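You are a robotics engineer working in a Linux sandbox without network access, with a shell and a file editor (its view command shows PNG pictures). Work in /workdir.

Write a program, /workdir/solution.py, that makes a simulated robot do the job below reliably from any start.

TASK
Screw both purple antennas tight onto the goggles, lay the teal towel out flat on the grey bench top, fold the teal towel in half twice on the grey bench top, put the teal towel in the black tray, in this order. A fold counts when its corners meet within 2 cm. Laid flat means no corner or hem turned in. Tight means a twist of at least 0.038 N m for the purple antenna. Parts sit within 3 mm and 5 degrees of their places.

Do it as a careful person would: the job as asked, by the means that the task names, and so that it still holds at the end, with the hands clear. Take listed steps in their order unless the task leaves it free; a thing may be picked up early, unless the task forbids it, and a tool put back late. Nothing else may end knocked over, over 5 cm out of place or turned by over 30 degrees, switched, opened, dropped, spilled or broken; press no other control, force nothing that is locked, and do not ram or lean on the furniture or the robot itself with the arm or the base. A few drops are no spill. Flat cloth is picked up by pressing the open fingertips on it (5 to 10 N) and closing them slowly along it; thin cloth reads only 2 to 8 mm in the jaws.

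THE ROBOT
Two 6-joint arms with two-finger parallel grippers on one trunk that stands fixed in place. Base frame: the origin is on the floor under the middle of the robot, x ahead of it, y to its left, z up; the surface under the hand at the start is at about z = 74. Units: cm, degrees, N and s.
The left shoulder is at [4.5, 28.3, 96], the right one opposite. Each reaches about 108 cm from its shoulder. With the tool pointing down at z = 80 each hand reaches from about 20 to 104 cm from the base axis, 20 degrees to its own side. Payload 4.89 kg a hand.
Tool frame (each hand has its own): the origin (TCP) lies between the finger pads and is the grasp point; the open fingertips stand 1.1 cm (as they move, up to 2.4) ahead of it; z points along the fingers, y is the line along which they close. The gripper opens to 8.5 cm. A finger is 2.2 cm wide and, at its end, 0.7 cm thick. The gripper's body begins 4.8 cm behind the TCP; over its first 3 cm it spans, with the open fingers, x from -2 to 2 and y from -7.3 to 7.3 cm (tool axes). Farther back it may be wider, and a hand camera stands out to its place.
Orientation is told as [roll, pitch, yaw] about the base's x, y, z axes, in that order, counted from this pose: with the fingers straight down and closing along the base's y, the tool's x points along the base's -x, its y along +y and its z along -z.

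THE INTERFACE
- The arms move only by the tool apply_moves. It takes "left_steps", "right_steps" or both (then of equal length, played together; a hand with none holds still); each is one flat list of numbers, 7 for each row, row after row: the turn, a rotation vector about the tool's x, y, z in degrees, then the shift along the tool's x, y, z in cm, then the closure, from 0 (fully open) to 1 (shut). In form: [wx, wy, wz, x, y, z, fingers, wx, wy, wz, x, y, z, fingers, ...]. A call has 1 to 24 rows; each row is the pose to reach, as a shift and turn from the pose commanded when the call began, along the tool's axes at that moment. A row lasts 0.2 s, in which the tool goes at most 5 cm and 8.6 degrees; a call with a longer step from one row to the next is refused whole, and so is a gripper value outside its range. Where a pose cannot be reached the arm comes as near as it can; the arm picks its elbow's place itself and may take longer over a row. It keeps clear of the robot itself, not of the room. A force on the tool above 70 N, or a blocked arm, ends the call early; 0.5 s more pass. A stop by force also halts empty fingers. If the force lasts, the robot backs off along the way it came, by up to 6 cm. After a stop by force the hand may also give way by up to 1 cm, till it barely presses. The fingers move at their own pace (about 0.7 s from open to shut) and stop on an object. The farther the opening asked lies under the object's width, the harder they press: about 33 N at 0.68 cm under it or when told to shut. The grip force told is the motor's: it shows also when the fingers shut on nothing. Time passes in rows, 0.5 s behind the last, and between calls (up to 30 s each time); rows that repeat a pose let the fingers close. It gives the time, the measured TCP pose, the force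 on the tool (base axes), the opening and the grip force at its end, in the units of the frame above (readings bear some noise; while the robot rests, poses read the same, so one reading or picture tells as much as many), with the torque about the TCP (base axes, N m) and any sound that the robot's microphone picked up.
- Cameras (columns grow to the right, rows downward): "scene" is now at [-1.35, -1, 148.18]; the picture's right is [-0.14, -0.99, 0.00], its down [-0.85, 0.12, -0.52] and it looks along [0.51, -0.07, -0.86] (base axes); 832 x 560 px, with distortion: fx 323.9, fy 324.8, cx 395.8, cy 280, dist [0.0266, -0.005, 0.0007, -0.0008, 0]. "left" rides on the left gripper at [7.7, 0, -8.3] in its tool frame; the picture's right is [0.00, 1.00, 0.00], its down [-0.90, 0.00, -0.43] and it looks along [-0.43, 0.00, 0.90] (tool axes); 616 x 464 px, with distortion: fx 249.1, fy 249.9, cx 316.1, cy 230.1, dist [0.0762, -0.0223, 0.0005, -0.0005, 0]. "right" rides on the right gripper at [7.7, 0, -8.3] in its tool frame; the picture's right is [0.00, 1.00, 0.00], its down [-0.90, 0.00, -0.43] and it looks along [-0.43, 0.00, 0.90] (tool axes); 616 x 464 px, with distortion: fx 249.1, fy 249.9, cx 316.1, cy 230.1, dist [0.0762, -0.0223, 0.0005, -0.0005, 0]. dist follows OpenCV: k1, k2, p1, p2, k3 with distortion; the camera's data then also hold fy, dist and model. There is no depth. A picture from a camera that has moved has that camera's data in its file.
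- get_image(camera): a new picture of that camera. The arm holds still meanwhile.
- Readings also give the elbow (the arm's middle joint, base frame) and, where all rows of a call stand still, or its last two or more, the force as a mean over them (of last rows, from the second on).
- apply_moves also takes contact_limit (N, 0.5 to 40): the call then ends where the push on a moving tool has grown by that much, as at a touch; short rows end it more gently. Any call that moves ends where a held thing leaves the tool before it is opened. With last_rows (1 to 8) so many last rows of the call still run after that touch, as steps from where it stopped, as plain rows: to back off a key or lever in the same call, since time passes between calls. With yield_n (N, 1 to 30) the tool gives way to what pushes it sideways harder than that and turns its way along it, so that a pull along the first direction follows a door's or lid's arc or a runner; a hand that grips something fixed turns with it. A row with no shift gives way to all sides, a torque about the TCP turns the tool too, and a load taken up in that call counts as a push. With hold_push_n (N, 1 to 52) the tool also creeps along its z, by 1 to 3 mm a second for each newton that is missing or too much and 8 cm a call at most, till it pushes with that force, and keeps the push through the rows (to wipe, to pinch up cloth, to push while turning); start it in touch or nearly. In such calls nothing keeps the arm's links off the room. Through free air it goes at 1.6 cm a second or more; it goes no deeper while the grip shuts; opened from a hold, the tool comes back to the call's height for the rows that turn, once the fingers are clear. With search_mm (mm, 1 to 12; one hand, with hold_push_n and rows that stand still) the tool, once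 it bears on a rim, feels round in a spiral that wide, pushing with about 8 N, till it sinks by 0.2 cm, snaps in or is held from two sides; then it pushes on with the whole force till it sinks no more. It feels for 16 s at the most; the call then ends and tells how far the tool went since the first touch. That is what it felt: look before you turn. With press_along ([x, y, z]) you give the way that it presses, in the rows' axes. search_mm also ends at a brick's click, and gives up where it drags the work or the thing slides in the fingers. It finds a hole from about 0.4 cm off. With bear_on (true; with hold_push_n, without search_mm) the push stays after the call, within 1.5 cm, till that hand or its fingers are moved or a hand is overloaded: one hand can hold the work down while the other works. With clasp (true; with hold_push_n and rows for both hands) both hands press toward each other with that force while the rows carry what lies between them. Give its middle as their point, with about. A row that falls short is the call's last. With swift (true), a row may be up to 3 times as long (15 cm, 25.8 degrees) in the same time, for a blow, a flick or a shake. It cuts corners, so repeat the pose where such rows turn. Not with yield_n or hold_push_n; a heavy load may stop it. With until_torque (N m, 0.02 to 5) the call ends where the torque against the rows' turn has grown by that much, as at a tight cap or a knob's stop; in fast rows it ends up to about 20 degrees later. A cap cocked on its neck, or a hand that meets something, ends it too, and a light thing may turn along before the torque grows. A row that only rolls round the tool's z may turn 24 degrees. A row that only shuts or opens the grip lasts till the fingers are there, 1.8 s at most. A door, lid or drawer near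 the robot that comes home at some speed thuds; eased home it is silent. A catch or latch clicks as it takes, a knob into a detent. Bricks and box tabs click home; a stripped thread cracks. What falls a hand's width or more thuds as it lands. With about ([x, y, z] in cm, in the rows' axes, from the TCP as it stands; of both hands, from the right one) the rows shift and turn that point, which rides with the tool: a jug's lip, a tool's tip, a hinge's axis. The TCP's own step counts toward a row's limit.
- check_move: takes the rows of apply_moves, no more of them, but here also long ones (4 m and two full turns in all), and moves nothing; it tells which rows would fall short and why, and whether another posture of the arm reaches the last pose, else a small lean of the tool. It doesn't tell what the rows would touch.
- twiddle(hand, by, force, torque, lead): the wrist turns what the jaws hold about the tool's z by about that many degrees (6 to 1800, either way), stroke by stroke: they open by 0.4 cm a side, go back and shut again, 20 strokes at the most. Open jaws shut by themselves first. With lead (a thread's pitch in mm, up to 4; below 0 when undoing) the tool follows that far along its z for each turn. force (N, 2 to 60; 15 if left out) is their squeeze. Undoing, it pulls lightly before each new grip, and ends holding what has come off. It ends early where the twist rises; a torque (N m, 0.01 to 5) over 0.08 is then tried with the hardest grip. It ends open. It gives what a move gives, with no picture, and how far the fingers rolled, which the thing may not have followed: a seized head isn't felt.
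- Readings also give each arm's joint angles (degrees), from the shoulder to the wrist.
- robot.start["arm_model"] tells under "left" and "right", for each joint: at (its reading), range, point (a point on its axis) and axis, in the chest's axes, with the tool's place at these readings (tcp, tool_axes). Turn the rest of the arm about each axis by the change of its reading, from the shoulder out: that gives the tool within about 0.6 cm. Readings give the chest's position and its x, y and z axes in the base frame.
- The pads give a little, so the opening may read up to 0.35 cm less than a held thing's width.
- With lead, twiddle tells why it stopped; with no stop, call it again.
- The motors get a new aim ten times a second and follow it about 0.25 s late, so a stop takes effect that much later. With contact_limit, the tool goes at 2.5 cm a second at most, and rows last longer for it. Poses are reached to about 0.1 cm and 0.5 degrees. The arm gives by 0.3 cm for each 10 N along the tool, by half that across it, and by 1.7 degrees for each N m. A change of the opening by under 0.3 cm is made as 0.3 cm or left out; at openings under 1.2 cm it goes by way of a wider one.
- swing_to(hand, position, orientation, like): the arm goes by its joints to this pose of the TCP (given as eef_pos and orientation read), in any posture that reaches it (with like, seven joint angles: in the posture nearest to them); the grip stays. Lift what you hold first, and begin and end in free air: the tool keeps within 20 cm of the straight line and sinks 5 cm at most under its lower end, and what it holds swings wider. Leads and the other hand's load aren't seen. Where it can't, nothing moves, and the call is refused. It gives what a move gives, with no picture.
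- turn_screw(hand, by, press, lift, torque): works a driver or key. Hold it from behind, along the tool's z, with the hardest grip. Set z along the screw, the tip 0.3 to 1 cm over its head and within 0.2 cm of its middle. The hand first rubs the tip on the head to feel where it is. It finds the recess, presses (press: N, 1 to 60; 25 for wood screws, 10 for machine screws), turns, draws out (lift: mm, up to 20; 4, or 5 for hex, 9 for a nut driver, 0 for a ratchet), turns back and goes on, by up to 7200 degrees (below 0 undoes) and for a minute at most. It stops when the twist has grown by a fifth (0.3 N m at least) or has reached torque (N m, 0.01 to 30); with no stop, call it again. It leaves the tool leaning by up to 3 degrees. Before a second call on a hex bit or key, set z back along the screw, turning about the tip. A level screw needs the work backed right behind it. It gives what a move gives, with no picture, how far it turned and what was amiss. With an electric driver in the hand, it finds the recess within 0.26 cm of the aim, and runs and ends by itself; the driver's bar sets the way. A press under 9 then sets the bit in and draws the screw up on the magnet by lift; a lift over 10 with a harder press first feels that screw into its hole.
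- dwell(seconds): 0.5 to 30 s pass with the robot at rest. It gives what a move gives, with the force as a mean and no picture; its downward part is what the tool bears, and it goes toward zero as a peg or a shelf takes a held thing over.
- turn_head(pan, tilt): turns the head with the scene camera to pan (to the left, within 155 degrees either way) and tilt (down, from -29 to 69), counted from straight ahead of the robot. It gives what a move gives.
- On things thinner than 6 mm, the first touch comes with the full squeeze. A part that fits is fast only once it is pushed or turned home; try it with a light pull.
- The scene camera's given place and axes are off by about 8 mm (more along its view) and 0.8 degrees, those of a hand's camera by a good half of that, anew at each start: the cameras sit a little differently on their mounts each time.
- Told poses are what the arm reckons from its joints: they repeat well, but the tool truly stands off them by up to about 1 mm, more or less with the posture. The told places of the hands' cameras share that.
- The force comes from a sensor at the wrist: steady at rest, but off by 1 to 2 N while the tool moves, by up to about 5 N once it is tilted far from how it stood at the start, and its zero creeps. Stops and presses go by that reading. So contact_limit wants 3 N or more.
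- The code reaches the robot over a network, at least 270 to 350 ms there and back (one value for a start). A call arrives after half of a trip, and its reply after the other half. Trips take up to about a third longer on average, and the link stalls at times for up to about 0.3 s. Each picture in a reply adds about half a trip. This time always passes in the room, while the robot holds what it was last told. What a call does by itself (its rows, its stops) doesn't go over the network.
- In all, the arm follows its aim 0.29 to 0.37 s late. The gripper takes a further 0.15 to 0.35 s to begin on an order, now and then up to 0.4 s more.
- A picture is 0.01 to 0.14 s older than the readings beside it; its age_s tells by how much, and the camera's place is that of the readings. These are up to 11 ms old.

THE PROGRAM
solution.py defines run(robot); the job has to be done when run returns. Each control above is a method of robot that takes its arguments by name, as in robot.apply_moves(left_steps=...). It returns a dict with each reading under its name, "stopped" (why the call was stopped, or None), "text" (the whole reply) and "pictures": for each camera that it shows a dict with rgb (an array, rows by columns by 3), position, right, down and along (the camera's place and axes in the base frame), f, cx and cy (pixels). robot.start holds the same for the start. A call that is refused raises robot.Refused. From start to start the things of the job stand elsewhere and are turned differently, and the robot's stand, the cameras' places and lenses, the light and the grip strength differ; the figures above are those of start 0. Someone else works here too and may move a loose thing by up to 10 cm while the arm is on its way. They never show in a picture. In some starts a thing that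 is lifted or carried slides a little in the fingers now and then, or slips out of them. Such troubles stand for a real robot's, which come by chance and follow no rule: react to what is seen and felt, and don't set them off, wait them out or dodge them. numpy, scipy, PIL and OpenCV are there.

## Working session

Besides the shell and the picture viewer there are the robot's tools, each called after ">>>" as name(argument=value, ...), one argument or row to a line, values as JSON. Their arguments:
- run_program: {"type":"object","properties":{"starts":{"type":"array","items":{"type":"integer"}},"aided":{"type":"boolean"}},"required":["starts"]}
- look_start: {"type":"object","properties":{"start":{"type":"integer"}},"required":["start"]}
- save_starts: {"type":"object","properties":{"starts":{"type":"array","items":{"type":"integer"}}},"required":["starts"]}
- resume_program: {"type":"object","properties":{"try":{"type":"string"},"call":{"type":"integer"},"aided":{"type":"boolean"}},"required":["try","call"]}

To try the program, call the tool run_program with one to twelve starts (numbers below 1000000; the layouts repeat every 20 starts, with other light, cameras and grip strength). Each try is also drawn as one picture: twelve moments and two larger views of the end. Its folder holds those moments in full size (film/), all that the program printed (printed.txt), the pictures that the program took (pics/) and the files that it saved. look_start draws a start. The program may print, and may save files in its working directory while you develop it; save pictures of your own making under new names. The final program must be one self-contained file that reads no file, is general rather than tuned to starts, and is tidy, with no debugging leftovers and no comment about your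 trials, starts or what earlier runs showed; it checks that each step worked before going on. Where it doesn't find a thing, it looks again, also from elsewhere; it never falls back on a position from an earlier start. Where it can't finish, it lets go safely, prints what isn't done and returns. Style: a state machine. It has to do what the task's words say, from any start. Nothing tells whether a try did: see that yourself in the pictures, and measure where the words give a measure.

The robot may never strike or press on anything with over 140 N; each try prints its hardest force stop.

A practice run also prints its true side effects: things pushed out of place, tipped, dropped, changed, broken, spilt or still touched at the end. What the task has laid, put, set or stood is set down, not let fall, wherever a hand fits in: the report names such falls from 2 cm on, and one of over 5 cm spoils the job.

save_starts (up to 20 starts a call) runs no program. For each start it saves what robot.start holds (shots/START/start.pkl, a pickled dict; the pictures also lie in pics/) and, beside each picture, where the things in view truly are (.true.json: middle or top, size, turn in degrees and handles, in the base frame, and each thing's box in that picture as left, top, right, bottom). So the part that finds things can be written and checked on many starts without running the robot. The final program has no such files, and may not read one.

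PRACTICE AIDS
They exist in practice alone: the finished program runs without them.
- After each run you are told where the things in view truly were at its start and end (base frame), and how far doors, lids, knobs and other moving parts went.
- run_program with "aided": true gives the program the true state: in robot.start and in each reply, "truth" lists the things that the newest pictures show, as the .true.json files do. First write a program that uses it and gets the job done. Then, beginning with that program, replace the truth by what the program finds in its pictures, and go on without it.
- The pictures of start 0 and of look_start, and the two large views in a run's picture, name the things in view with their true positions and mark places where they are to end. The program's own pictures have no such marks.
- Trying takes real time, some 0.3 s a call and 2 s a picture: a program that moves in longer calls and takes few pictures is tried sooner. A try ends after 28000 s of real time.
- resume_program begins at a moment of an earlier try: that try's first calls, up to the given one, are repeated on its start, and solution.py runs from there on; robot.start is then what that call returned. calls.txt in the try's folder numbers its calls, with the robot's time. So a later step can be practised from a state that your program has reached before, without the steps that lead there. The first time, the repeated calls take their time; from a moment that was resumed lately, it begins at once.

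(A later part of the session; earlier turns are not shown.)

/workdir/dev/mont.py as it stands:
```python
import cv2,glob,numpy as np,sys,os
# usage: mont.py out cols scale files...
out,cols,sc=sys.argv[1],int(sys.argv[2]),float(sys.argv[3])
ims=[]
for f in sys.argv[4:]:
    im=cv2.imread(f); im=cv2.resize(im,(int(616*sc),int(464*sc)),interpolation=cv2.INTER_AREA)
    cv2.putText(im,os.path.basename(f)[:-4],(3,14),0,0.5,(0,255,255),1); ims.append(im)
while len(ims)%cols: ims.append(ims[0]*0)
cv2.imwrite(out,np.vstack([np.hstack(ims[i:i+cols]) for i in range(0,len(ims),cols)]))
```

>>> run_program(
  starts=[0,1,2,3,4,5,6,7],
  aided=true,
)

```text
start 0: the program ran to its end; ended at 67 s after 34 calls; force stops 0; side effects: none; picture: runs/007_start0/film.png
truly, at the start (base frame, cm): video goggles middle [31.5, -10.3, 76.6], turned 123.0 degrees; purple antenna middle [56.8, -22.8, 74.8], turned 45.0 degrees; purple antenna middle [51.7, -28.4, 74.8], turned 152.0 degrees; teal towel middle [47.5, 4.2, 76.1], its own corners [[45.8, 6.1, 74.3], [38.9, -5.5, 74.7], [64.9, 5.4, 74.3], [40.1, 15.3, 75.2]], 32% lying open; grey bench top top [54.9, 26.0, 74.0], turned -90.0 degrees; black tray top [38.9, -41.8, 74.4], turned -90.0 degrees; antenna holder middle [48.9, -19.0, 74.9], turned -90.0 degrees; black tray middle [38.9, -41.8, 75.7], turned -90.0 degrees
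truly, at the end (base frame, cm): video goggles middle [31.5, -10.3, 76.6], turned 123.0 degrees; purple antenna middle [56.8, -22.8, 74.8], turned 45.0 degrees; purple antenna middle [51.7, -28.4, 74.8], turned 152.0 degrees; teal towel middle [38.9, 28.1, 74.6], its own corners [[30.0, 2.0, 75.1], [54.3, 18.1, 74.3], [30.3, 54.3, 75.3], [53.6, 37.8, 74.3]], 60% lying open; grey bench top top [54.9, 26.0, 74.0], turned -90.0 degrees; black tray top [38.9, -41.8, 74.4], turned -90.0 degrees; black tray middle [38.9, -41.8, 75.7], turned -90.0 degrees; antenna holder middle [48.9, -19.0, 74.9], turned -90.0 degrees
pressed t 8.0 pos [62.88, 5.26, 76.58] ori [0.0, 0.0, 3.9] F [-1.5, 0.7, 7.3] T [0.05, 0.15, 0.0] w 3.55 gf 0.1 stopped None
closed t 12.3 pos [62.92, 5.23, 76.71] ori [-0.3, -0.3, 3.8] F [0.9, -0.1, 6.5] T [0.08, 0.11, -0.01] w 0.36 gf 33.3 stopped None
t 17.7 pos [43.19, 5.75, 130.72] ori [0.4, -0.3, 90.1] F [0.2, 0.1, -1.4] T [0.02, 0.02, -0.09] w 0.36 gf 32.6 stopped N ([[39.5, -5.2, 79.0], [36.1, 6.2, 88.9], [43.2, 7.9, 129.1], [36.1, 6.7, 103.2]], 0.1, 129.1)
([[42.1, -1.6, 78.5], [38.6, 6.1, 88.5], [43.2, 7.9, 129.1], [37.8, 5.9, 102.7]], 0.09, 129.1)
t 24.3 pos [42.88, 45.9, 101.96] ori [0.3, -0.2, 90.0] F [0.0, -1.1, -0.3] T [0.15, -0.02, -0.1] w 0.36 gf 32.1 stopped  ([[38.7, 6.6, 74.6], [42.5, 26.7, 74.7], [42.9, 48.0, 100.4], [46.5, 46.6, 74.3]], 0.43, 100.4)
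pressed t 34.3 pos [38.71, 8.6, 76.58] ori [-0.1, -0.2, 90.0] F [-1.6, -1.6, 7.5] T [-0.03, -0.09, -0.01] w 3.55 gf 1.7 stopped None
closed t 42.2 pos [38.79, 8.61, 76.73] ori [0.0, -0.2, 90.0] F [1.4, 0.0, 7.2] T [0.03, -0.06, 0.0] w 0.65 gf 12.6 stopped None
([[36.9, 5.8, 102.8], [36.3, 18.1, 76.6], [36.9, 50.9, 102.3], [42.2, 38.7, 77.1]], 0.29, 102.8)
22 [-0.3, -0.7, -1.0] [0.1, 0.7, -0.3] 0.36 0.43 ([[36.8, 4.8, 102.8], [35.8, 18.3, 76.9], [37.0, 52.0, 102.3], [41.0, 38.6, 77.3]], 0.27, 102.8)
23 [0.2, -0.8, -0.9] [-0.2, 0.6, -0.3] 0.36 0.4 ([[36.9, 3.8, 102.9], [36.3, 18.2, 77.2], [36.9, 52.9, 102.4], [39.5, 38.3, 77.7]], 0.25, 102.9)
23.5 [0.1, -0.8, -0.7] [0.3, 1.1, -0.7] 0.36 0.4 ([[36.9, 3.3, 102.8], [35.5, 18.2, 77.5], [37.0, 53.4, 102.4], [38.4, 38.1, 77.9]], 0.25, 102.8)
24 [-0.1, -1.2, -0.8] [0.3, 0.8, -0.8] 0.36 0.43 ([[36.9, 2.8, 102.8], [34.1, 18.3, 77.9], [36.9, 54.0, 102.4], [36.0, 38.0, 78.1]], 0.23, 102.8)
24.5 [0.2, -1.0, -0.7] [0.1, 1.1, -0.3] 0.36 0.4 ([[36.9, 2.3, 102.8], [34.3, 18.3, 78.3], [36.9, 54.4, 102.4], [36.0, 37.9, 78.4]], 0.22, 102.8)
25 [0.3, -0.9, -0.7] [0.4, 1.0, -0.8] 0.36 0.4 ([[36.9, 1.8, 102.8], [35.2, 18.5, 78.7], [36.9, 55.0, 102.4], [36.2, 37.8, 78.8]], 0.21, 102.8)
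t 54.9 pos [60.78, 3.7, 100.77] ori [0.2, 0.0, 90.0] F [-0.5, -0.2, -0.3] T [0.09, -0.06, 0.01] w 0.43 gf 32.8 stopped N ([[60.9, 2.5, 99.9], [61.3, 18.1, 75.0], [60.9, 54.2, 99.3], [63.0, 37.8, 75.4]], 0.23, 99.9)
([[31.0, 2.5, 76.3], [54.3, 18.1, 74.3], [31.2, 54.4, 76.0], [53.6, 37.8, 74.3]], 0.6, 76.3)
([[30.0, 2.0, 75.1], [54.3, 18.1, 74.3], [30.3, 54.3, 75.3], [53.6, 37.8, 74.3]], 0.6, 75.7)

start 1: the program ran to its end; ended at 69 s after 34 calls; force stops 0; side effects: none; picture: runs/007_start1/film.png
truly, at the start (base frame, cm): video goggles middle [41.7, -35.2, 76.6], turned 88.0 degrees; purple antenna middle [50.4, -43.4, 74.8], turned 168.0 degrees; purple antenna middle [33.3, -27.5, 74.8], turned -95.0 degrees; teal towel middle [51.1, -10.5, 76.5], its own corners [[49.5, -8.0, 74.3], [43.7, -19.6, 74.9], [57.8, -6.9, 74.3], [43.0, 0.7, 74.3]], 24% lying open; grey bench top top [59.9, 11.0, 74.0], turned -90.0 degrees; black tray top [43.9, -56.8, 74.4], turned -90.0 degrees; antenna holder middle [53.9, -34.0, 74.9], turned -90.0 degrees; black tray middle [43.9, -56.8, 75.7], turned -90.0 degrees
truly, at the end (base frame, cm): video goggles middle [41.7, -35.2, 76.6], turned 88.0 degrees; purple antenna middle [50.4, -43.4, 74.8], turned 168.0 degrees; purple antenna middle [33.3, -27.5, 74.8], turned -95.0 degrees; teal towel middle [48.8, 28.6, 75.2], its own corners [[56.3, 18.7, 74.3], [37.5, 9.2, 74.3], [60.4, 39.5, 74.3], [35.0, 38.3, 74.9]], 45% lying open; grey bench top top [59.9, 11.0, 74.0], turned -90.0 degrees; black tray top [43.9, -56.8, 74.4], turned -90.0 degrees; antenna holder middle [53.9, -34.0, 74.9], turned -90.0 degrees; black tray middle [43.9, -56.8, 75.7], turned -90.0 degrees
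pressed t 8.3 pos [44.2, -0.94, 76.68] ori [0.5, -0.2, -54.0] F [-0.4, 1.2, 6.6] T [0.05, -0.08, 0.02] w 3.51 gf 1.0 stopped None
closed t 12.5 pos [44.22, -0.94, 76.85] ori [0.2, 0.0, -54.3] F [1.4, 1.8, 6.1] T [0.02, 0.02, -0.03] w 0.40 gf 5.3 stopped None
t 17.4 pos [47.97, -8.88, 130.72] ori [-0.1, -0.3, -89.7] F [0.5, -0.2, -1.3] T [0.04, 0.06, 0.0] w 0.36 gf 4.7 stopped  ([[52.7, 0.8, 87.3], [42.6, -16.1, 76.4], [50.0, -2.0, 103.9], [48.0, -6.9, 129.1]], 0.14, 129.1)
([[55.2, -5.4, 87.0], [46.3, -13.5, 75.9], [44.9, -6.5, 104.0], [48.0, -6.9, 129.1]], 0.11, 129.1)
t 24.3 pos [47.76, 31.11, 101.59] ori [-0.2, -0.4, -89.6] F [-0.1, -0.5, 0.1] T [0.07, -0.03, 0.02] w 0.36 gf 4.2 stoppe ([[50.8, 13.9, 74.3], [43.1, -8.5, 74.3], [48.2, 30.5, 74.3], [47.7, 33.1, 100.0]], 0.41, 100.0)
pressed t 34.6 pos [43.09, -6.44, 76.59] ori [0.2, -0.1, 89.8] F [-1.2, -1.3, 6.0] T [0.06, 0.06, 0.0] w 3.51 gf 0.6 stopped None
closed t 42.8 pos [43.14, -6.46, 76.72] ori [-0.3, -0.3, 89.8] F [0.3, -0.6, 7.3] T [-0.05, -0.07, -0.02] w 0.44 gf 2.9 stopped None
([[51.4, 14.3, 74.3], [42.7, -7.1, 74.3], [46.7, 30.4, 74.3], [45.6, 34.2, 100.8]], 0.4, 100.8)
22 [-0.4, -0.2, -0.7] [-0.5, 0.3, -0.8] 0.36 0.0 ([[51.4, 17.4, 74.3], [43.1, -2.6, 74.3], [40.0, 32.4, 76.1], [41.9, 36.9, 102.4]], 0.35, 102.4)
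23 [-0.2, -0.4, -0.5] [0.1, 0.9, 0.1] 0.36 0.0 ([[51.4, 18.3, 74.4], [42.8, -1.5, 74.3], [40.6, 34.7, 76.0], [41.8, 38.0, 102.5]], 0.35, 102.5)
23.5 [0.1, -0.5, 0.0] [0.3, 0.1, -0.8] 0.36 0.0 ([[51.4, 18.6, 74.4], [42.7, -1.2, 74.3], [40.4, 35.2, 76.0], [41.9, 38.5, 102.5]], 0.35, 102.5)
24 [-0.1, -0.8, -0.1] [-0.6, 0.9, -0.4] 0.36 0.0 ([[51.4, 19.0, 74.4], [42.6, -0.8, 74.3], [40.6, 35.8, 75.9], [41.9, 39.0, 102.5]], 0.35, 102.5)
24.5 [-0.6, -0.5, -1.5] [-0.1, 0.6, 0.0] 0.36 0.0 ([[51.4, 19.6, 74.5], [42.5, -0.1, 74.3], [40.6, 36.3, 75.9], [41.9, 39.5, 102.4]], 0.35, 102.4)
25 [0.1, -0.4, -0.4] [0.5, 1.0, -0.6] 0.36 0.0 ([[51.3, 20.0, 74.5], [42.4, 0.3, 74.3], [40.4, 36.7, 75.9], [41.8, 40.0, 102.4]], 0.35, 102.4)
t 56.3 pos [65.95, -11.36, 100.97] ori [0.0, -0.2, 89.8] F [-0.4, -0.1, -0.4] T [0.01, -0.07, 0.0] w 0.00 gf 17.6 stoppe ([[55.9, 19.1, 74.3], [37.5, 9.0, 74.3], [62.7, 39.8, 74.3], [65.9, 39.3, 99.4]], 0.36, 99.4)
([[56.3, 18.7, 74.3], [37.5, 9.2, 74.3], [60.4, 39.5, 74.3], [35.8, 39.3, 75.8]], 0.44, 78.0)
([[56.3, 18.7, 74.3], [37.5, 9.2, 74.3], [60.4, 39.5, 74.3], [35.0, 38.3, 74.9]], 0.45, 78.0)

start 2: the program ran to its end; ended at 74 s after 34 calls; force stops 0; side effects: none; picture: runs/007_start2/film.png
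truly, at the start (base frame, cm): video goggles middle [49.7, -9.7, 76.6], turned -178.0 degrees; purple antenna middle [64.6, -17.9, 74.8], turned 125.0 degrees; purple antenna middle [64.9, -11.2, 75.5], turned -130.0 degrees; teal towel middle [53.7, 11.9, 76.6], its own corners [[51.4, 15.5, 74.3], [46.9, 2.2, 74.9], [61.7, 16.2, 74.9], [45.5, 23.1, 74.3]], 24% lying open; grey bench top top [69.9, 31.0, 74.0], turned -90.0 degrees; black tray top [53.9, -36.8, 74.4], turned -90.0 degrees; black tray middle [53.9, -36.8, 75.7], turned -90.0 degrees; antenna holder middle [62.3, -10.2, 74.9], turned -90.0 degrees
truly, at the end (base frame, cm): video goggles middle [49.7, -9.7, 76.6], turned -178.0 degrees; purple antenna middle [64.6, -17.9, 74.8], turned 125.0 degrees; purple antenna middle [64.9, -11.2, 75.5], turned -130.0 degrees; teal towel middle [59.5, 48.1, 75.2], its own corners [[66.6, 37.4, 74.3], [48.3, 29.3, 74.6], [70.7, 58.8, 74.3], [44.6, 57.8, 75.4]], 44% lying open; grey bench top top [69.9, 31.0, 74.0], turned -90.0 degrees; black tray top [53.9, -36.8, 74.4], turned -90.0 degrees; black tray middle [53.9, -36.8, 75.7], turned -90.0 degrees; antenna holder middle [62.3, -10.2, 74.9], turned -90.0 degrees
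pressed t 7.8 pos [46.66, 21.43, 76.59] ori [0.3, 0.2, -53.7] F [-0.5, 0.2, 6.4] T [0.03, -0.06, 0.01] w 3.52 gf 0.5 stopped None
closed t 12.0 pos [46.74, 21.46, 76.79] ori [0.3, -0.2, -53.7] F [-0.3, -0.1, 2.7] T [-0.03, 0.06, 0.0] w 0.76 gf 0.3 stopped stopped in 
t 17.2 pos [57.91, 10.96, 130.93] ori [-0.1, 0.3, -90.2] F [0.1, 0.3, -0.6] T [-0.05, 0.04, 0.02] w 0.36 gf 6.2 stopped  ([[69.8, 4.2, 89.5], [50.8, 6.5, 76.9], [64.8, 11.5, 104.9], [57.9, 12.5, 130.0]], 0.14, 130.0)
([[65.1, 8.7, 87.6], [53.3, 8.5, 76.6], [58.1, 16.1, 105.5], [57.9, 12.5, 129.9]], 0.13, 129.9)
t 24.0 pos [57.9, 51.05, 102.0] ori [0.0, 0.0, -90.1] F [0.3, -0.5, 0.1] T [0.06, 0.05, 0.01] w 0.36 gf 5.8 stopped None ([[65.6, 32.5, 74.3], [49.9, 16.6, 74.5], [58.6, 50.2, 75.1], [57.9, 52.6, 101.0]], 0.34, 101.0)
pressed t 36.3 pos [50.02, 18.65, 76.57] ori [-0.6, -0.1, 89.8] F [0.5, -2.7, 7.4] T [0.06, -0.05, -0.01] w 3.56 gf 0.6 stopped None
closed t 46.0 pos [49.96, 18.69, 76.69] ori [0.0, -0.2, 89.8] F [0.6, 0.1, 7.0] T [0.13, -0.1, 0.0] w 0.00 gf 20.9 stopped None
([[65.6, 32.4, 74.3], [49.9, 16.4, 74.5], [55.8, 49.4, 75.6], [56.1, 53.5, 101.5]], 0.34, 101.5)
22 [0.7, -0.5, -0.7] [0.0, -0.9, -0.9] 0.36 0.0 ([[64.6, 37.0, 74.3], [52.3, 19.1, 74.6], [50.9, 52.8, 77.2], [51.8, 56.5, 103.0]], 0.32, 103.0)
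23 [0.0, -0.6, -0.2] [-0.5, -0.1, 0.5] 0.36 0.0 ([[64.4, 37.8, 74.3], [52.5, 19.8, 74.6], [51.1, 54.3, 77.1], [51.8, 57.5, 103.0]], 0.32, 103.0)
23.5 [0.4, -0.5, -0.4] [-0.1, 0.7, -0.5] 0.36 0.0 ([[64.3, 38.2, 74.3], [52.5, 20.1, 74.6], [51.5, 55.1, 77.0], [51.8, 58.0, 103.1]], 0.33, 103.1)
24 [-0.1, -0.9, -0.5] [-0.2, 0.6, -0.3] 0.36 0.0 ([[64.2, 38.8, 74.3], [52.5, 20.7, 74.6], [51.1, 55.4, 77.1], [51.9, 58.5, 103.0]], 0.33, 103.0)
24.5 [0.3, -0.8, 0.1] [-0.4, 0.3, 0.2] 0.36 0.0 ([[64.2, 39.2, 74.3], [52.4, 21.1, 74.6], [51.2, 56.0, 77.1], [51.9, 59.0, 103.0]], 0.33, 103.0)
25 [0.4, -0.6, -0.3] [0.3, 0.6, -0.3] 0.36 0.0 ([[64.1, 39.7, 74.3], [52.4, 21.5, 74.6], [51.3, 56.5, 77.1], [51.9, 59.5, 103.1]], 0.33, 103.1)
t 60.1 pos [75.85, 8.73, 101.05] ori [0.2, 0.0, 89.9] F [-0.4, 0.0, -0.6] T [0.0, -0.05, 0.01] w 0.00 gf 20.5 stopped No ([[66.5, 37.4, 74.3], [48.3, 29.1, 74.6], [74.9, 58.9, 75.1], [75.8, 58.8, 100.2]], 0.36, 100.2)
([[66.6, 37.4, 74.3], [48.3, 29.3, 74.6], [70.7, 58.8, 74.3], [46.0, 58.8, 76.3]], 0.44, 77.9)
([[66.6, 37.4, 74.3], [48.3, 29.3, 74.6], [70.7, 58.8, 74.3], [44.6, 57.8, 75.4]], 0.44, 77.9)

start 3: the program ran to its end; ended at 76 s after 34 calls; force stops 0; side effects: none; picture: runs/007_start3/film.png
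truly, at the start (base frame, cm): video goggles middle [45.1, -24.2, 76.6], turned 64.0 degrees; purple antenna middle [64.5, -30.9, 74.8], turned -63.0 degrees; purple antenna middle [68.3, -25.8, 74.8], turned 150.0 degrees; teal towel middle [61.2, -1.1, 76.6], its own corners [[60.4, 1.2, 74.3], [52.7, -9.6, 74.7], [68.4, -9.6, 74.8], [55.0, 10.9, 76.0]], 23% lying open; grey bench top top [64.9, 16.0, 74.0], turned -90.0 degrees; black tray top [48.9, -51.8, 74.4], turned -90.0 degrees; antenna holder middle [58.9, -29.0, 74.9], turned -90.0 degrees; black tray middle [48.9, -51.8, 75.7], turned -90.0 degrees
truly, at the end (base frame, cm): video goggles middle [45.1, -24.2, 76.6], turned 64.0 degrees; purple antenna middle [64.5, -30.9, 74.8], turned -63.0 degrees; purple antenna middle [68.3, -25.8, 74.8], turned 150.0 degrees; teal towel middle [47.2, 17.9, 74.7], its own corners [[64.1, 9.1, 74.3], [41.9, -8.9, 75.1], [59.5, 28.3, 74.3], [39.1, 43.6, 74.5]], 59% lying open; grey bench top top [64.9, 16.0, 74.0], turned -90.0 degrees; black tray top [48.9, -51.8, 74.4], turned -90.0 degrees; antenna holder middle [58.9, -29.0, 74.9], turned -90.0 degrees; black tray middle [48.9, -51.8, 75.7], turned -90.0 degrees
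pressed t 7.9 pos [55.93, 9.04, 76.57] ori [0.5, -0.3, -62.7] F [-0.4, 0.0, 6.4] T [-0.02, -0.27, 0.0] w 3.52 gf 0.4 stopped None
closed t 16.9 pos [56.03, 9.11, 76.65] ori [0.3, -0.2, -62.6] F [0.2, 0.5, 6.7] T [-0.04, -0.13, -0.02] w 0.29 gf 42.6 stopped None
t 22.1 pos [53.09, -4.09, 130.74] ori [-0.3, 0.1, -89.7] F [-0.2, -0.1, -1.0] T [0.03, -0.03, 0.09] w 0.29 gf 42.7 stopp ([[57.5, -5.9, 89.9], [53.1, -13.6, 81.8], [48.6, 3.5, 112.3], [53.1, -1.8, 129.8]], 0.14, 132.7)
([[55.4, -2.3, 89.6], [54.0, -9.9, 81.6], [47.4, 0.7, 112.1], [53.1, -1.8, 129.8]], 0.12, 132.7)
t 28.8 pos [53.0, 35.98, 101.74] ori [-0.2, 0.1, -90.1] F [0.3, -0.5, -0.1] T [0.08, 0.03, 0.11] w 0.29 gf 42.8 stopped  ([[55.2, 17.8, 74.3], [53.5, 0.3, 74.5], [54.3, 41.1, 80.9], [53.0, 38.3, 100.8]], 0.37, 103.7)
pressed t 39.2 pos [53.44, 2.32, 76.58] ori [0.2, -0.1, 89.9] F [-1.4, -0.5, 7.2] T [-0.04, 0.12, 0.03] w 3.52 gf 1.3 stopped None
closed t 48.8 pos [53.56, 2.31, 76.71] ori [-0.3, 0.0, 90.0] F [0.6, -0.8, 7.8] T [-0.07, -0.08, 0.01] w 0.48 gf 4.9 stopped None
([[56.0, 8.3, 77.4], [46.9, -4.9, 102.0], [47.8, 31.7, 82.8], [47.0, 41.3, 102.8]], 0.33, 105.7)
22 [-0.8, -0.4, -0.7] [-0.7, 0.7, -0.6] 0.29 0.2 ([[56.0, 8.5, 78.1], [47.0, -5.8, 102.0], [48.7, 31.8, 82.8], [46.9, 42.2, 102.8]], 0.33, 105.7)
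23 [-0.4, -0.6, 0.0] [-0.4, 1.0, -0.1] 0.29 0.2 ([[55.0, 8.7, 78.5], [47.0, -6.9, 101.9], [48.4, 31.4, 83.2], [46.9, 43.3, 102.7]], 0.31, 105.7)
23.5 [-0.2, -0.4, -0.1] [-0.8, 1.1, -0.6] 0.29 0.2 ([[49.3, 8.9, 77.7], [46.9, -7.4, 101.9], [47.1, 31.3, 83.5], [46.9, 43.8, 102.8]], 0.25, 105.8)
24 [-0.3, -0.3, -0.1] [-0.3, 1.2, -0.6] 0.29 0.2 ([[50.2, 9.0, 78.1], [46.9, -7.9, 102.0], [46.8, 31.1, 83.7], [47.0, 44.3, 102.8]], 0.23, 105.8)
24.5 [0.5, -1.4, -0.4] [-0.9, 1.3, -0.8] 0.29 0.2 ([[50.4, 9.1, 78.6], [47.0, -8.4, 102.0], [47.6, 31.0, 83.9], [47.0, 44.7, 102.8]], 0.23, 105.7)
25 [0.0, -1.0, -0.7] [-0.6, 1.3, -0.5] 0.29 0.2 ([[50.4, 9.3, 79.2], [46.9, -8.9, 101.9], [48.9, 30.9, 84.3], [47.0, 45.2, 102.7]], 0.24, 105.7)
t 62.7 pos [70.91, -6.34, 100.56] ori [-0.1, 0.0, 90.1] F [-0.7, 0.8, -0.8] T [-0.01, -0.13, 0.0] w 0.20 gf 43.5 stopped ([[73.5, 9.0, 75.3], [70.9, -8.2, 98.8], [72.8, 31.2, 80.5], [71.0, 44.5, 99.6]], 0.25, 102.6)
([[64.1, 9.2, 74.3], [40.9, -8.2, 75.5], [59.5, 28.4, 74.3], [40.9, 44.6, 76.2]], 0.57, 79.2)
([[64.1, 9.1, 74.3], [41.9, -8.9, 75.1], [59.5, 28.3, 74.3], [39.1, 43.6, 74.5]], 0.59, 77.5)

start 4: the program ran to its end; ended at 72 s after 34 calls; force stops 0; side effects: none; picture: runs/007_start4/film.png
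truly, at the start (base frame, cm): video goggles middle [49.9, -23.1, 76.6], turned -72.0 degrees; purple antenna middle [71.1, -24.3, 74.8], turned -41.0 degrees; purple antenna middle [69.8, -29.9, 74.8], turned -108.0 degrees; teal towel middle [56.0, -4.2, 76.3], its own corners [[54.9, -2.5, 74.3], [50.1, -14.2, 74.3], [65.8, 0.5, 74.3], [46.8, 5.4, 74.3]], 26% lying open; grey bench top top [69.9, 16.0, 74.0], turned -90.0 degrees; black tray top [53.9, -51.8, 74.4], turned -90.0 degrees; black tray middle [53.9, -51.8, 75.7], turned -90.0 degrees; antenna holder middle [63.9, -29.0, 74.9], turned -90.0 degrees
truly, at the end (base frame, cm): video goggles middle [49.9, -23.1, 76.6], turned -72.0 degrees; purple antenna middle [71.1, -24.3, 74.8], turned -41.0 degrees; purple antenna middle [69.8, -29.9, 74.8], turned -108.0 degrees; teal towel middle [59.3, 33.1, 75.1], its own corners [[63.4, 21.2, 74.3], [50.9, 13.0, 74.4], [70.0, 44.5, 74.3], [43.9, 43.0, 75.2]], 45% lying open; grey bench top top [69.9, 16.0, 74.0], turned -90.0 degrees; black tray top [53.9, -51.8, 74.4], turned -90.0 degrees; black tray middle [53.9, -51.8, 75.7], turned -90.0 degrees; antenna holder middle [63.9, -29.0, 74.9], turned -90.0 degrees
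pressed t 8.1 pos [48.18, 3.96, 76.53] ori [0.0, 0.0, -46.0] F [-1.0, 1.0, 6.7] T [0.06, -0.08, 0.02] w 3.56 gf 0.7 stopped None
closed t 17.6 pos [48.25, 4.0, 76.63] ori [0.2, -0.2, -46.2] F [1.4, -0.2, 7.3] T [0.06, -0.06, -0.02] w 0.37 gf 9.6 stopped None
t 22.8 pos [57.7, -3.66, 129.73] ori [0.0, -0.1, -88.9] F [0.0, 0.1, -1.3] T [-0.01, 0.01, 0.02] w 0.32 gf 8.2 stopped N ([[66.8, -2.0, 86.9], [55.2, -13.5, 77.1], [57.2, 2.6, 105.0], [57.7, -1.4, 128.7]], 0.14, 128.7)
([[61.9, -4.4, 86.1], [57.7, -7.9, 76.5], [54.0, 0.9, 105.4], [57.7, -1.3, 128.6]], 0.13, 128.7)
t 29.8 pos [56.84, 36.27, 100.57] ori [-0.2, -0.3, -88.8] F [-0.5, -0.3, -0.2] T [0.01, -0.08, 0.02] w 0.32 gf 8.7 stopp ([[60.5, 15.2, 74.3], [55.3, -3.1, 74.3], [58.0, 35.5, 74.5], [56.7, 38.6, 99.4]], 0.44, 99.5)
pressed t 40.6 pos [55.36, -1.09, 76.62] ori [0.1, -0.1, 89.9] F [-1.3, -1.6, 6.4] T [0.09, 0.02, -0.01] w 3.47 gf 0.6 stopped None
closed t 44.6 pos [55.37, -1.09, 76.77] ori [-0.2, -0.2, 89.8] F [1.2, 0.3, 6.5] T [0.08, 0.02, 0.0] w 0.00 gf 33.5 stopped None
([[60.6, 15.5, 74.3], [55.9, -1.4, 74.4], [55.0, 36.3, 74.9], [54.6, 39.6, 100.1]], 0.43, 100.2)
22 [-0.2, 0.0, -0.6] [0.1, -0.7, 0.4] 0.32 0.0 ([[60.6, 18.9, 74.3], [56.1, 4.1, 74.4], [49.2, 40.2, 78.0], [51.8, 42.2, 102.8]], 0.37, 102.9)
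23 [0.1, 0.0, -0.3] [0.4, 0.1, 0.6] 0.32 0.0 ([[60.5, 19.7, 74.3], [55.9, 4.9, 74.4], [50.7, 42.9, 77.9], [51.8, 43.2, 102.8]], 0.37, 102.8)
23.5 [0.3, -0.2, -0.2] [-0.2, -0.2, 0.4] 0.32 0.0 ([[60.5, 20.1, 74.3], [55.9, 5.4, 74.4], [50.0, 42.7, 77.9], [51.8, 43.8, 102.8]], 0.37, 102.9)
24 [-0.2, -0.2, -0.5] [0.0, 0.3, 0.3] 0.32 0.0 ([[60.5, 20.5, 74.3], [55.8, 5.8, 74.4], [50.3, 43.4, 77.9], [51.8, 44.2, 102.8]], 0.37, 102.9)
24.5 [-0.2, 0.2, -0.4] [0.0, 0.1, -0.3] 0.32 0.0 ([[60.4, 21.0, 74.3], [55.7, 6.3, 74.4], [50.3, 44.0, 77.9], [51.8, 44.7, 102.8]], 0.37, 102.9)
25 [-0.1, -0.4, -0.4] [0.0, 0.0, 0.1] 0.32 0.0 ([[60.4, 21.5, 74.3], [55.6, 6.8, 74.4], [50.3, 44.5, 77.9], [51.8, 45.2, 102.8]], 0.37, 102.9)
t 59.0 pos [75.87, -6.28, 100.92] ori [0.2, 0.0, 89.8] F [-0.6, -0.6, 0.4] T [0.09, -0.09, 0.0] w 0.00 gf 33.5 stopped N ([[63.2, 21.0, 74.3], [50.9, 12.9, 74.4], [76.2, 45.9, 75.2], [75.8, 44.6, 99.9]], 0.37, 99.9)
([[63.4, 21.2, 74.3], [50.9, 13.0, 74.4], [70.0, 44.5, 74.4], [45.8, 44.5, 76.2]], 0.44, 78.0)
([[63.4, 21.2, 74.3], [50.9, 13.0, 74.4], [70.0, 44.5, 74.3], [43.9, 43.0, 75.2]], 0.45, 78.0)

start 5: the program ran to its end; ended at 72 s after 34 calls; force stops 0; side effects: none; picture: runs/007_start5/film.png
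truly, at the start (base frame, cm): video goggles middle [35.6, -13.6, 76.6], turned 94.0 degrees; purple antenna middle [55.2, -10.1, 74.8], turned 104.0 degrees; purple antenna middle [58.2, -19.3, 74.8], turned -164.0 degrees; teal towel middle [47.8, 11.7, 76.6], its own corners [[46.9, 13.9, 74.3], [39.9, 3.5, 74.6], [53.8, 2.7, 75.3], [40.9, 23.2, 74.3]], 24% lying open; grey bench top top [54.9, 26.0, 74.0], turned -90.0 degrees; black tray top [38.9, -41.8, 74.4], turned -90.0 degrees; antenna holder middle [48.9, -19.0, 74.9], turned -90.0 degrees; black tray middle [38.9, -41.8, 75.7], turned -90.0 degrees
truly, at the end (base frame, cm): video goggles middle [35.6, -13.6, 76.6], turned 94.0 degrees; purple antenna middle [55.2, -10.1, 74.8], turned 104.0 degrees; purple antenna middle [58.2, -19.3, 74.8], turned -164.0 degrees; teal towel middle [43.8, 43.4, 75.3], its own corners [[49.5, 38.6, 74.3], [30.5, 26.9, 74.3], [54.2, 52.5, 74.3], [29.4, 53.8, 75.4]], 40% lying open; grey bench top top [54.9, 26.0, 74.0], turned -90.0 degrees; black tray top [38.9, -41.8, 74.4], turned -90.0 degrees; black tray middle [38.9, -41.8, 75.7], turned -90.0 degrees; antenna holder middle [48.9, -19.0, 74.9], turned -90.0 degrees
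pressed t 8.1 pos [41.95, 21.47, 76.62] ori [0.2, 0.3, -58.8] F [-0.4, 0.8, 5.4] T [-0.01, -0.09, 0.02] w 3.56 gf 0.7 stopped None
closed t 17.4 pos [42.02, 21.52, 76.72] ori [0.1, -0.1, -59.2] F [0.8, 1.0, 7.3] T [-0.12, -0.13, 0.02] w 0.57 gf 4.2 stopped None
t 22.5 pos [42.87, 5.94, 130.79] ori [-0.2, 0.0, -89.7] F [-0.3, 0.1, -1.0] T [-0.02, -0.07, 0.06] w 0.27 gf 29.9 stoppe ([[49.4, 10.1, 87.1], [38.0, -5.1, 78.0], [43.7, 12.8, 106.5], [42.9, 8.2, 129.6]], 0.14, 129.6)
([[45.5, 15.3, 87.6], [41.1, -0.4, 77.1], [40.7, 14.3, 107.1], [42.9, 8.2, 129.6]], 0.11, 129.6)
t 29.2 pos [42.78, 45.98, 101.74] ori [-0.1, -0.1, -89.7] F [0.2, 0.0, -0.1] T [0.0, 0.03, 0.07] w 0.27 gf 29.6 stopped  ([[45.7, 28.3, 74.3], [35.4, 8.3, 74.3], [42.3, 45.3, 75.4], [42.8, 48.2, 100.6]], 0.33, 100.6)
pressed t 39.3 pos [35.41, 10.31, 76.62] ori [-0.3, -0.1, 89.9] F [0.8, -1.5, 6.3] T [0.02, 0.01, 0.0] w 3.51 gf 0.0 stopped None
closed t 44.3 pos [35.42, 10.35, 76.74] ori [-0.2, -0.1, 89.9] F [-1.0, -1.1, 7.3] T [0.02, 0.05, 0.04] w 0.00 gf 23.9 stopped None
([[45.7, 30.4, 74.3], [35.1, 9.7, 74.3], [39.9, 46.1, 76.2], [40.6, 49.2, 101.4]], 0.32, 101.4)
22 [0.9, 0.3, -0.7] [0.5, -0.1, -0.3] 0.27 0.0 ([[43.8, 35.7, 74.3], [36.7, 13.7, 74.3], [35.4, 50.1, 77.8], [36.9, 52.2, 102.8]], 0.3, 102.8)
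23 [0.2, -0.1, -1.1] [0.0, 0.3, 0.0] 0.27 0.0 ([[43.7, 36.6, 74.3], [36.5, 14.8, 74.3], [35.8, 51.6, 77.8], [36.9, 53.2, 102.8]], 0.31, 102.8)
23.5 [-0.1, 0.2, -0.4] [0.0, 0.1, 0.0] 0.27 0.0 ([[43.7, 36.6, 74.3], [36.5, 14.8, 74.3], [36.1, 51.9, 77.8], [36.9, 53.7, 102.8]], 0.31, 102.8)
24 [0.0, -0.2, -0.9] [0.1, 0.3, 0.2] 0.27 0.0 ([[43.6, 37.3, 74.3], [36.4, 15.5, 74.3], [35.8, 52.4, 77.8], [36.9, 54.2, 102.8]], 0.31, 102.8)
24.5 [0.0, -0.7, -0.8] [0.1, 0.2, -0.1] 0.27 0.0 ([[43.6, 37.6, 74.3], [36.3, 15.9, 74.3], [35.9, 52.9, 77.7], [36.9, 54.7, 102.8]], 0.31, 102.8)
25 [-0.3, -0.4, -0.7] [0.5, -0.2, -0.1] 0.27 0.0 ([[43.5, 38.2, 74.3], [36.2, 16.5, 74.3], [35.8, 53.4, 77.8], [36.9, 55.2, 102.8]], 0.31, 102.8)
t 58.2 pos [60.87, 3.68, 101.04] ori [-0.2, 0.1, 89.9] F [0.4, 0.1, 0.1] T [-0.02, 0.04, 0.01] w 0.00 gf 24.6 stopped No ([[49.5, 38.5, 74.3], [30.6, 26.7, 74.3], [61.6, 53.1, 74.8], [60.8, 54.6, 99.9]], 0.33, 99.9)
([[49.5, 38.6, 74.3], [30.5, 26.9, 74.3], [54.1, 52.5, 74.3], [31.2, 54.6, 76.3]], 0.39, 78.2)
([[49.5, 38.6, 74.3], [30.5, 26.9, 74.3], [54.2, 52.5, 74.3], [29.4, 53.8, 75.4]], 0.4, 78.1)

start 6: the program ran to its end; ended at 73 s after 34 calls; force stops 0; side effects: none; picture: runs/007_start6/film.png
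truly, at the start (base frame, cm): video goggles middle [35.1, -13.2, 76.6], turned -1.0 degrees; purple antenna middle [56.4, -17.9, 74.8], turned -121.0 degrees; purple antenna middle [54.5, -13.9, 74.8], turned -132.0 degrees; teal towel middle [47.1, 2.4, 76.3], its own corners [[46.2, 4.3, 74.3], [39.3, -5.7, 74.6], [57.4, -4.8, 77.1], [40.4, 15.1, 74.3]], 24% lying open; grey bench top top [54.9, 26.0, 74.0], turned -90.0 degrees; black tray top [38.9, -41.8, 74.4], turned -90.0 degrees; antenna holder middle [48.9, -19.0, 74.9], turned -90.0 degrees; black tray middle [38.9, -41.8, 75.7], turned -90.0 degrees
truly, at the end (base frame, cm): video goggles middle [35.1, -13.2, 76.6], turned -1.0 degrees; purple antenna middle [56.4, -17.9, 74.8], turned -121.0 degrees; purple antenna middle [54.5, -13.9, 74.8], turned -132.0 degrees; teal towel middle [37.4, 27.6, 74.7], its own corners [[52.5, 17.5, 74.3], [28.4, 2.2, 76.0], [52.5, 36.7, 74.3], [31.1, 53.8, 75.3]], 56% lying open; grey bench top top [54.9, 26.0, 74.0], turned -90.0 degrees; black tray top [38.9, -41.8, 74.4], turned -90.0 degrees; black tray middle [38.9, -41.8, 75.7], turned -90.0 degrees; antenna holder middle [48.9, -19.0, 74.9], turned -90.0 degrees
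pressed t 8.6 pos [41.31, 13.26, 76.7] ori [0.3, -0.1, -62.2] F [-0.8, 0.4, 3.3] T [-0.03, -0.06, -0.01] w 3.51 gf 0.0 stopped None
closed t 16.5 pos [41.36, 13.3, 76.75] ori [0.3, -0.2, -62.2] F [1.1, 0.6, 7.8] T [0.02, 0.0, -0.02] w 0.45 gf 5.0 stopped None
t 21.3 pos [43.14, 6.01, 130.74] ori [-0.3, 0.3, -90.1] F [0.7, -0.5, -0.6] T [0.08, 0.1, 0.0] w 0.36 gf 4.0 stopped Non ([[50.7, 15.1, 87.9], [37.4, 0.2, 76.6], [47.1, 13.4, 104.6], [43.1, 7.6, 129.6]], 0.15, 129.6)
([[48.1, 17.2, 88.2], [40.3, 0.4, 76.4], [45.7, 16.2, 105.4], [43.1, 7.6, 129.5]], 0.12, 129.5)
t 27.9 pos [42.92, 46.0, 101.73] ori [-0.2, 0.0, -90.1] F [0.2, -0.9, 0.0] T [0.1, 0.04, 0.01] w 0.36 gf 3.6 stopped Non ([[49.7, 26.2, 74.4], [32.4, 8.6, 75.6], [42.2, 43.5, 74.3], [42.9, 47.6, 100.6]], 0.33, 100.6)
pressed t 37.7 pos [32.46, 10.61, 76.52] ori [-0.1, -0.3, 90.0] F [0.7, -1.5, 6.0] T [0.12, -0.11, 0.0] w 3.60 gf 1.3 stopped None
closed t 46.0 pos [32.52, 10.62, 76.57] ori [-0.3, -0.4, 89.9] F [1.1, 1.0, 6.5] T [0.05, -0.12, -0.02] w 0.60 gf 7.3 stopped None
([[40.7, 16.7, 77.4], [36.8, 4.8, 102.2], [34.3, 37.4, 78.1], [37.0, 50.6, 102.6]], 0.25, 102.7)
22 [0.3, -0.8, 0.3] [-0.9, 0.3, -0.3] 0.36 0.6 ([[40.4, 17.2, 77.8], [36.8, 3.8, 102.2], [34.8, 37.5, 78.5], [37.0, 51.6, 102.7]], 0.25, 102.7)
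23 [0.1, -1.0, 0.1] [-0.7, 1.1, -0.4] 0.36 0.6 ([[38.4, 17.5, 78.1], [36.8, 2.8, 102.3], [34.2, 37.4, 79.1], [36.9, 52.6, 102.6]], 0.23, 102.8)
23.5 [0.2, -0.6, 0.0] [-0.8, 1.3, -0.4] 0.36 0.6 ([[36.5, 17.6, 78.3], [36.9, 2.3, 102.3], [35.1, 37.4, 79.2], [37.0, 53.1, 102.6]], 0.21, 102.8)
24 [0.0, -1.4, -0.2] [0.0, 1.1, -0.6] 0.36 0.6 ([[37.5, 17.8, 78.6], [36.8, 1.8, 102.3], [39.8, 36.9, 79.5], [36.9, 53.6, 102.6]], 0.2, 102.8)
24.5 [0.7, -1.5, 0.1] [-0.2, 0.7, -0.5] 0.36 0.6 ([[38.1, 18.0, 79.0], [36.9, 1.4, 102.2], [39.6, 36.9, 79.9], [37.0, 54.1, 102.6]], 0.19, 102.7)
25 [0.1, -1.1, -0.3] [-0.8, 1.2, -0.3] 0.36 0.6 ([[37.7, 18.2, 79.4], [36.8, 0.8, 102.2], [38.9, 36.8, 80.4], [36.9, 54.6, 102.7]], 0.18, 102.7)
t 59.7 pos [60.85, 3.89, 100.61] ori [-0.1, -0.1, 90.0] F [-1.2, 0.6, -0.4] T [0.0, -0.15, 0.01] w 0.60 gf 6.3 stopped N ([[63.3, 18.1, 76.1], [60.8, 1.6, 99.2], [64.2, 36.9, 76.7], [60.9, 53.9, 99.6]], 0.19, 99.7)
([[52.5, 17.4, 74.3], [30.7, 1.3, 75.6], [52.5, 36.8, 74.3], [31.2, 53.9, 76.1]], 0.55, 76.1)
([[52.5, 17.5, 74.3], [28.4, 2.2, 76.0], [52.5, 36.7, 74.3], [31.1, 53.8, 75.3]], 0.56, 76.9)

start 7: the program ran to its end; ended at 70 s after 34 calls; force stops 0; side effects: none; picture: runs/007_start7/film.png
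truly, at the start (base frame, cm): video goggles middle [40.3, -16.4, 76.6], turned -66.0 degrees; purple antenna middle [61.2, -15.4, 74.8], turned -148.0 degrees; purple antenna middle [63.6, -30.1, 74.8], turned 36.0 degrees; teal towel middle [56.4, -2.0, 76.4], its own corners [[54.9, 0.9, 74.3], [48.9, -10.9, 75.0], [63.9, -0.2, 74.3], [48.6, 9.6, 74.3]], 24% lying open; grey bench top top [64.9, 21.0, 74.0], turned -90.0 degrees; black tray top [48.9, -46.8, 74.4], turned -90.0 degrees; antenna holder middle [58.9, -24.0, 74.9], turned -90.0 degrees; black tray middle [48.9, -46.8, 75.7], turned -90.0 degrees
truly, at the end (base frame, cm): video goggles middle [40.3, -16.4, 76.6], turned -66.0 degrees; purple antenna middle [61.2, -15.4, 74.8], turned -148.0 degrees; purple antenna middle [63.6, -30.1, 74.8], turned 36.0 degrees; teal towel middle [53.7, 39.1, 75.2], its own corners [[66.2, 27.2, 74.3], [39.0, 22.4, 76.8], [57.6, 44.3, 77.2], [39.3, 48.3, 75.2]], 42% lying open; grey bench top top [64.9, 21.0, 74.0], turned -90.0 degrees; black tray top [48.9, -46.8, 74.4], turned -90.0 degrees; black tray middle [48.9, -46.8, 75.7], turned -90.0 degrees; antenna holder middle [58.9, -24.0, 74.9], turned -90.0 degrees
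pressed t 8.0 pos [49.7, 7.92, 76.6] ori [0.4, -0.2, -55.9] F [-0.7, 0.5, 5.9] T [0.13, -0.05, 0.02] w 3.55 gf 0.7 stopped None
closed t 16.4 pos [49.84, 7.92, 76.75] ori [0.3, -0.1, -56.0] F [0.8, 0.3, 7.1] T [0.09, -0.05, -0.03] w 0.35 gf 7.6 stopped None
t 21.5 pos [53.05, 1.11, 130.74] ori [-0.4, 0.2, -89.9] F [0.1, -0.3, -0.5] T [0.04, 0.01, 0.0] w 0.33 gf 6.7 stopped No ([[60.6, -8.2, 89.0], [45.6, 2.2, 76.4], [61.6, -1.3, 103.9], [53.0, 2.5, 129.6]], 0.15, 129.6)
([[58.1, -3.6, 87.4], [48.3, 2.0, 76.1], [54.9, 7.1, 104.0], [53.0, 2.5, 129.6]], 0.13, 129.6)
t 28.4 pos [52.9, 41.05, 101.68] ori [-0.5, 0.0, -89.8] F [0.1, -0.5, 0.0] T [0.06, 0.0, 0.01] w 0.33 gf 7.0 stopped Non ([[58.3, 17.0, 76.8], [44.5, 3.6, 74.5], [53.9, 37.1, 74.3], [52.9, 42.4, 100.5]], 0.34, 100.5)
pressed t 38.8 pos [44.5, 5.65, 76.62] ori [-0.2, -0.1, 89.8] F [-1.2, -1.2, 7.3] T [-0.01, -0.03, 0.02] w 3.48 gf 0.7 stopped None
closed t 43.9 pos [44.56, 5.67, 76.78] ori [-0.3, 0.1, 89.9] F [-0.8, -0.8, 6.9] T [-0.02, -0.03, 0.01] w 0.00 gf 20.4 stopped None
([[60.2, 19.1, 74.8], [43.4, 4.3, 74.9], [51.5, 39.6, 74.3], [50.7, 43.5, 101.3]], 0.34, 101.3)
22 [0.3, -0.4, -0.2] [-0.1, 0.1, -1.3] 0.33 0.0 ([[63.4, 27.4, 74.3], [43.2, 8.6, 76.9], [48.2, 45.2, 75.9], [46.8, 46.4, 102.9]], 0.36, 102.9)
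23 [0.3, -0.3, 0.0] [-0.2, 0.8, -0.2] 0.33 0.0 ([[63.3, 28.1, 74.3], [43.0, 9.5, 76.9], [48.6, 46.4, 75.8], [46.8, 47.3, 102.9]], 0.36, 102.9)
23.5 [-0.2, -0.5, -0.4] [0.2, 0.9, 0.4] 0.33 0.0 ([[63.2, 28.5, 74.3], [42.9, 9.9, 76.9], [48.6, 46.9, 75.9], [46.9, 47.8, 103.0]], 0.36, 103.0)
24 [0.1, -0.5, -0.6] [-0.1, 0.2, 0.2] 0.33 0.0 ([[63.1, 29.0, 74.3], [42.8, 10.5, 76.9], [48.5, 47.4, 75.9], [46.8, 48.4, 103.0]], 0.36, 103.0)
24.5 [0.2, -0.5, 0.0] [-0.1, 1.5, -0.1] 0.33 0.0 ([[63.1, 29.4, 74.3], [42.7, 11.0, 76.9], [48.6, 47.9, 75.9], [46.9, 48.9, 103.0]], 0.36, 103.0)
25 [0.6, -0.8, -0.1] [0.2, 0.8, -0.3] 0.33 0.0 ([[63.0, 29.8, 74.3], [42.7, 11.4, 76.9], [48.5, 48.3, 75.8], [46.8, 49.4, 102.9]], 0.36, 102.9)
t 57.3 pos [70.85, -1.39, 101.08] ori [0.2, 0.0, 89.9] F [-1.0, 0.4, 0.0] T [-0.06, -0.15, 0.01] w 0.00 gf 19.4 stopped  ([[66.2, 27.2, 74.3], [39.2, 22.2, 76.9], [69.0, 49.3, 74.3], [70.8, 48.6, 100.0]], 0.33, 100.0)
([[66.2, 27.2, 74.3], [39.0, 22.4, 76.8], [57.5, 44.1, 77.8], [40.8, 48.7, 76.3]], 0.41, 78.6)
([[66.2, 27.2, 74.3], [39.0, 22.4, 76.8], [57.6, 44.3, 77.2], [39.3, 48.3, 75.2]], 0.42, 78.5)
```

```bash
cd /workdir; ls -ld --time-style=full-iso runs/007*; python3 dev/mont.py v/a.png 8 0.4 $(for r in runs/007*; do ls $r/pics/*.png | tail -n +4; done)
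```

```text
drwxr-xr-x 4 agent agent 4096 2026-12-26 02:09:38.471383934 +0000 runs/007_start0
drwxr-xr-x 4 agent agent 4096 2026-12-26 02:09:24.639383351 +0000 runs/007_start1
drwxr-xr-x 4 agent agent 4096 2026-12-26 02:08:10.403380220 +0000 runs/007_start2
drwxr-xr-x 4 agent agent 4096 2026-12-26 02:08:50.219381899 +0000 runs/007_start3
drwxr-xr-x 4 agent agent 4096 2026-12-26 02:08:01.443379842 +0000 runs/007_start4
drwxr-xr-x 4 agent agent 4096 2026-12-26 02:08:08.779380151 +0000 runs/007_start5
drwxr-xr-x 4 agent agent 4096 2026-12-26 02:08:12.907380325 +0000 runs/007_start6
drwxr-xr-x 4 agent agent 4096 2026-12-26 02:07:58.739379728 +0000 runs/007_start7
```

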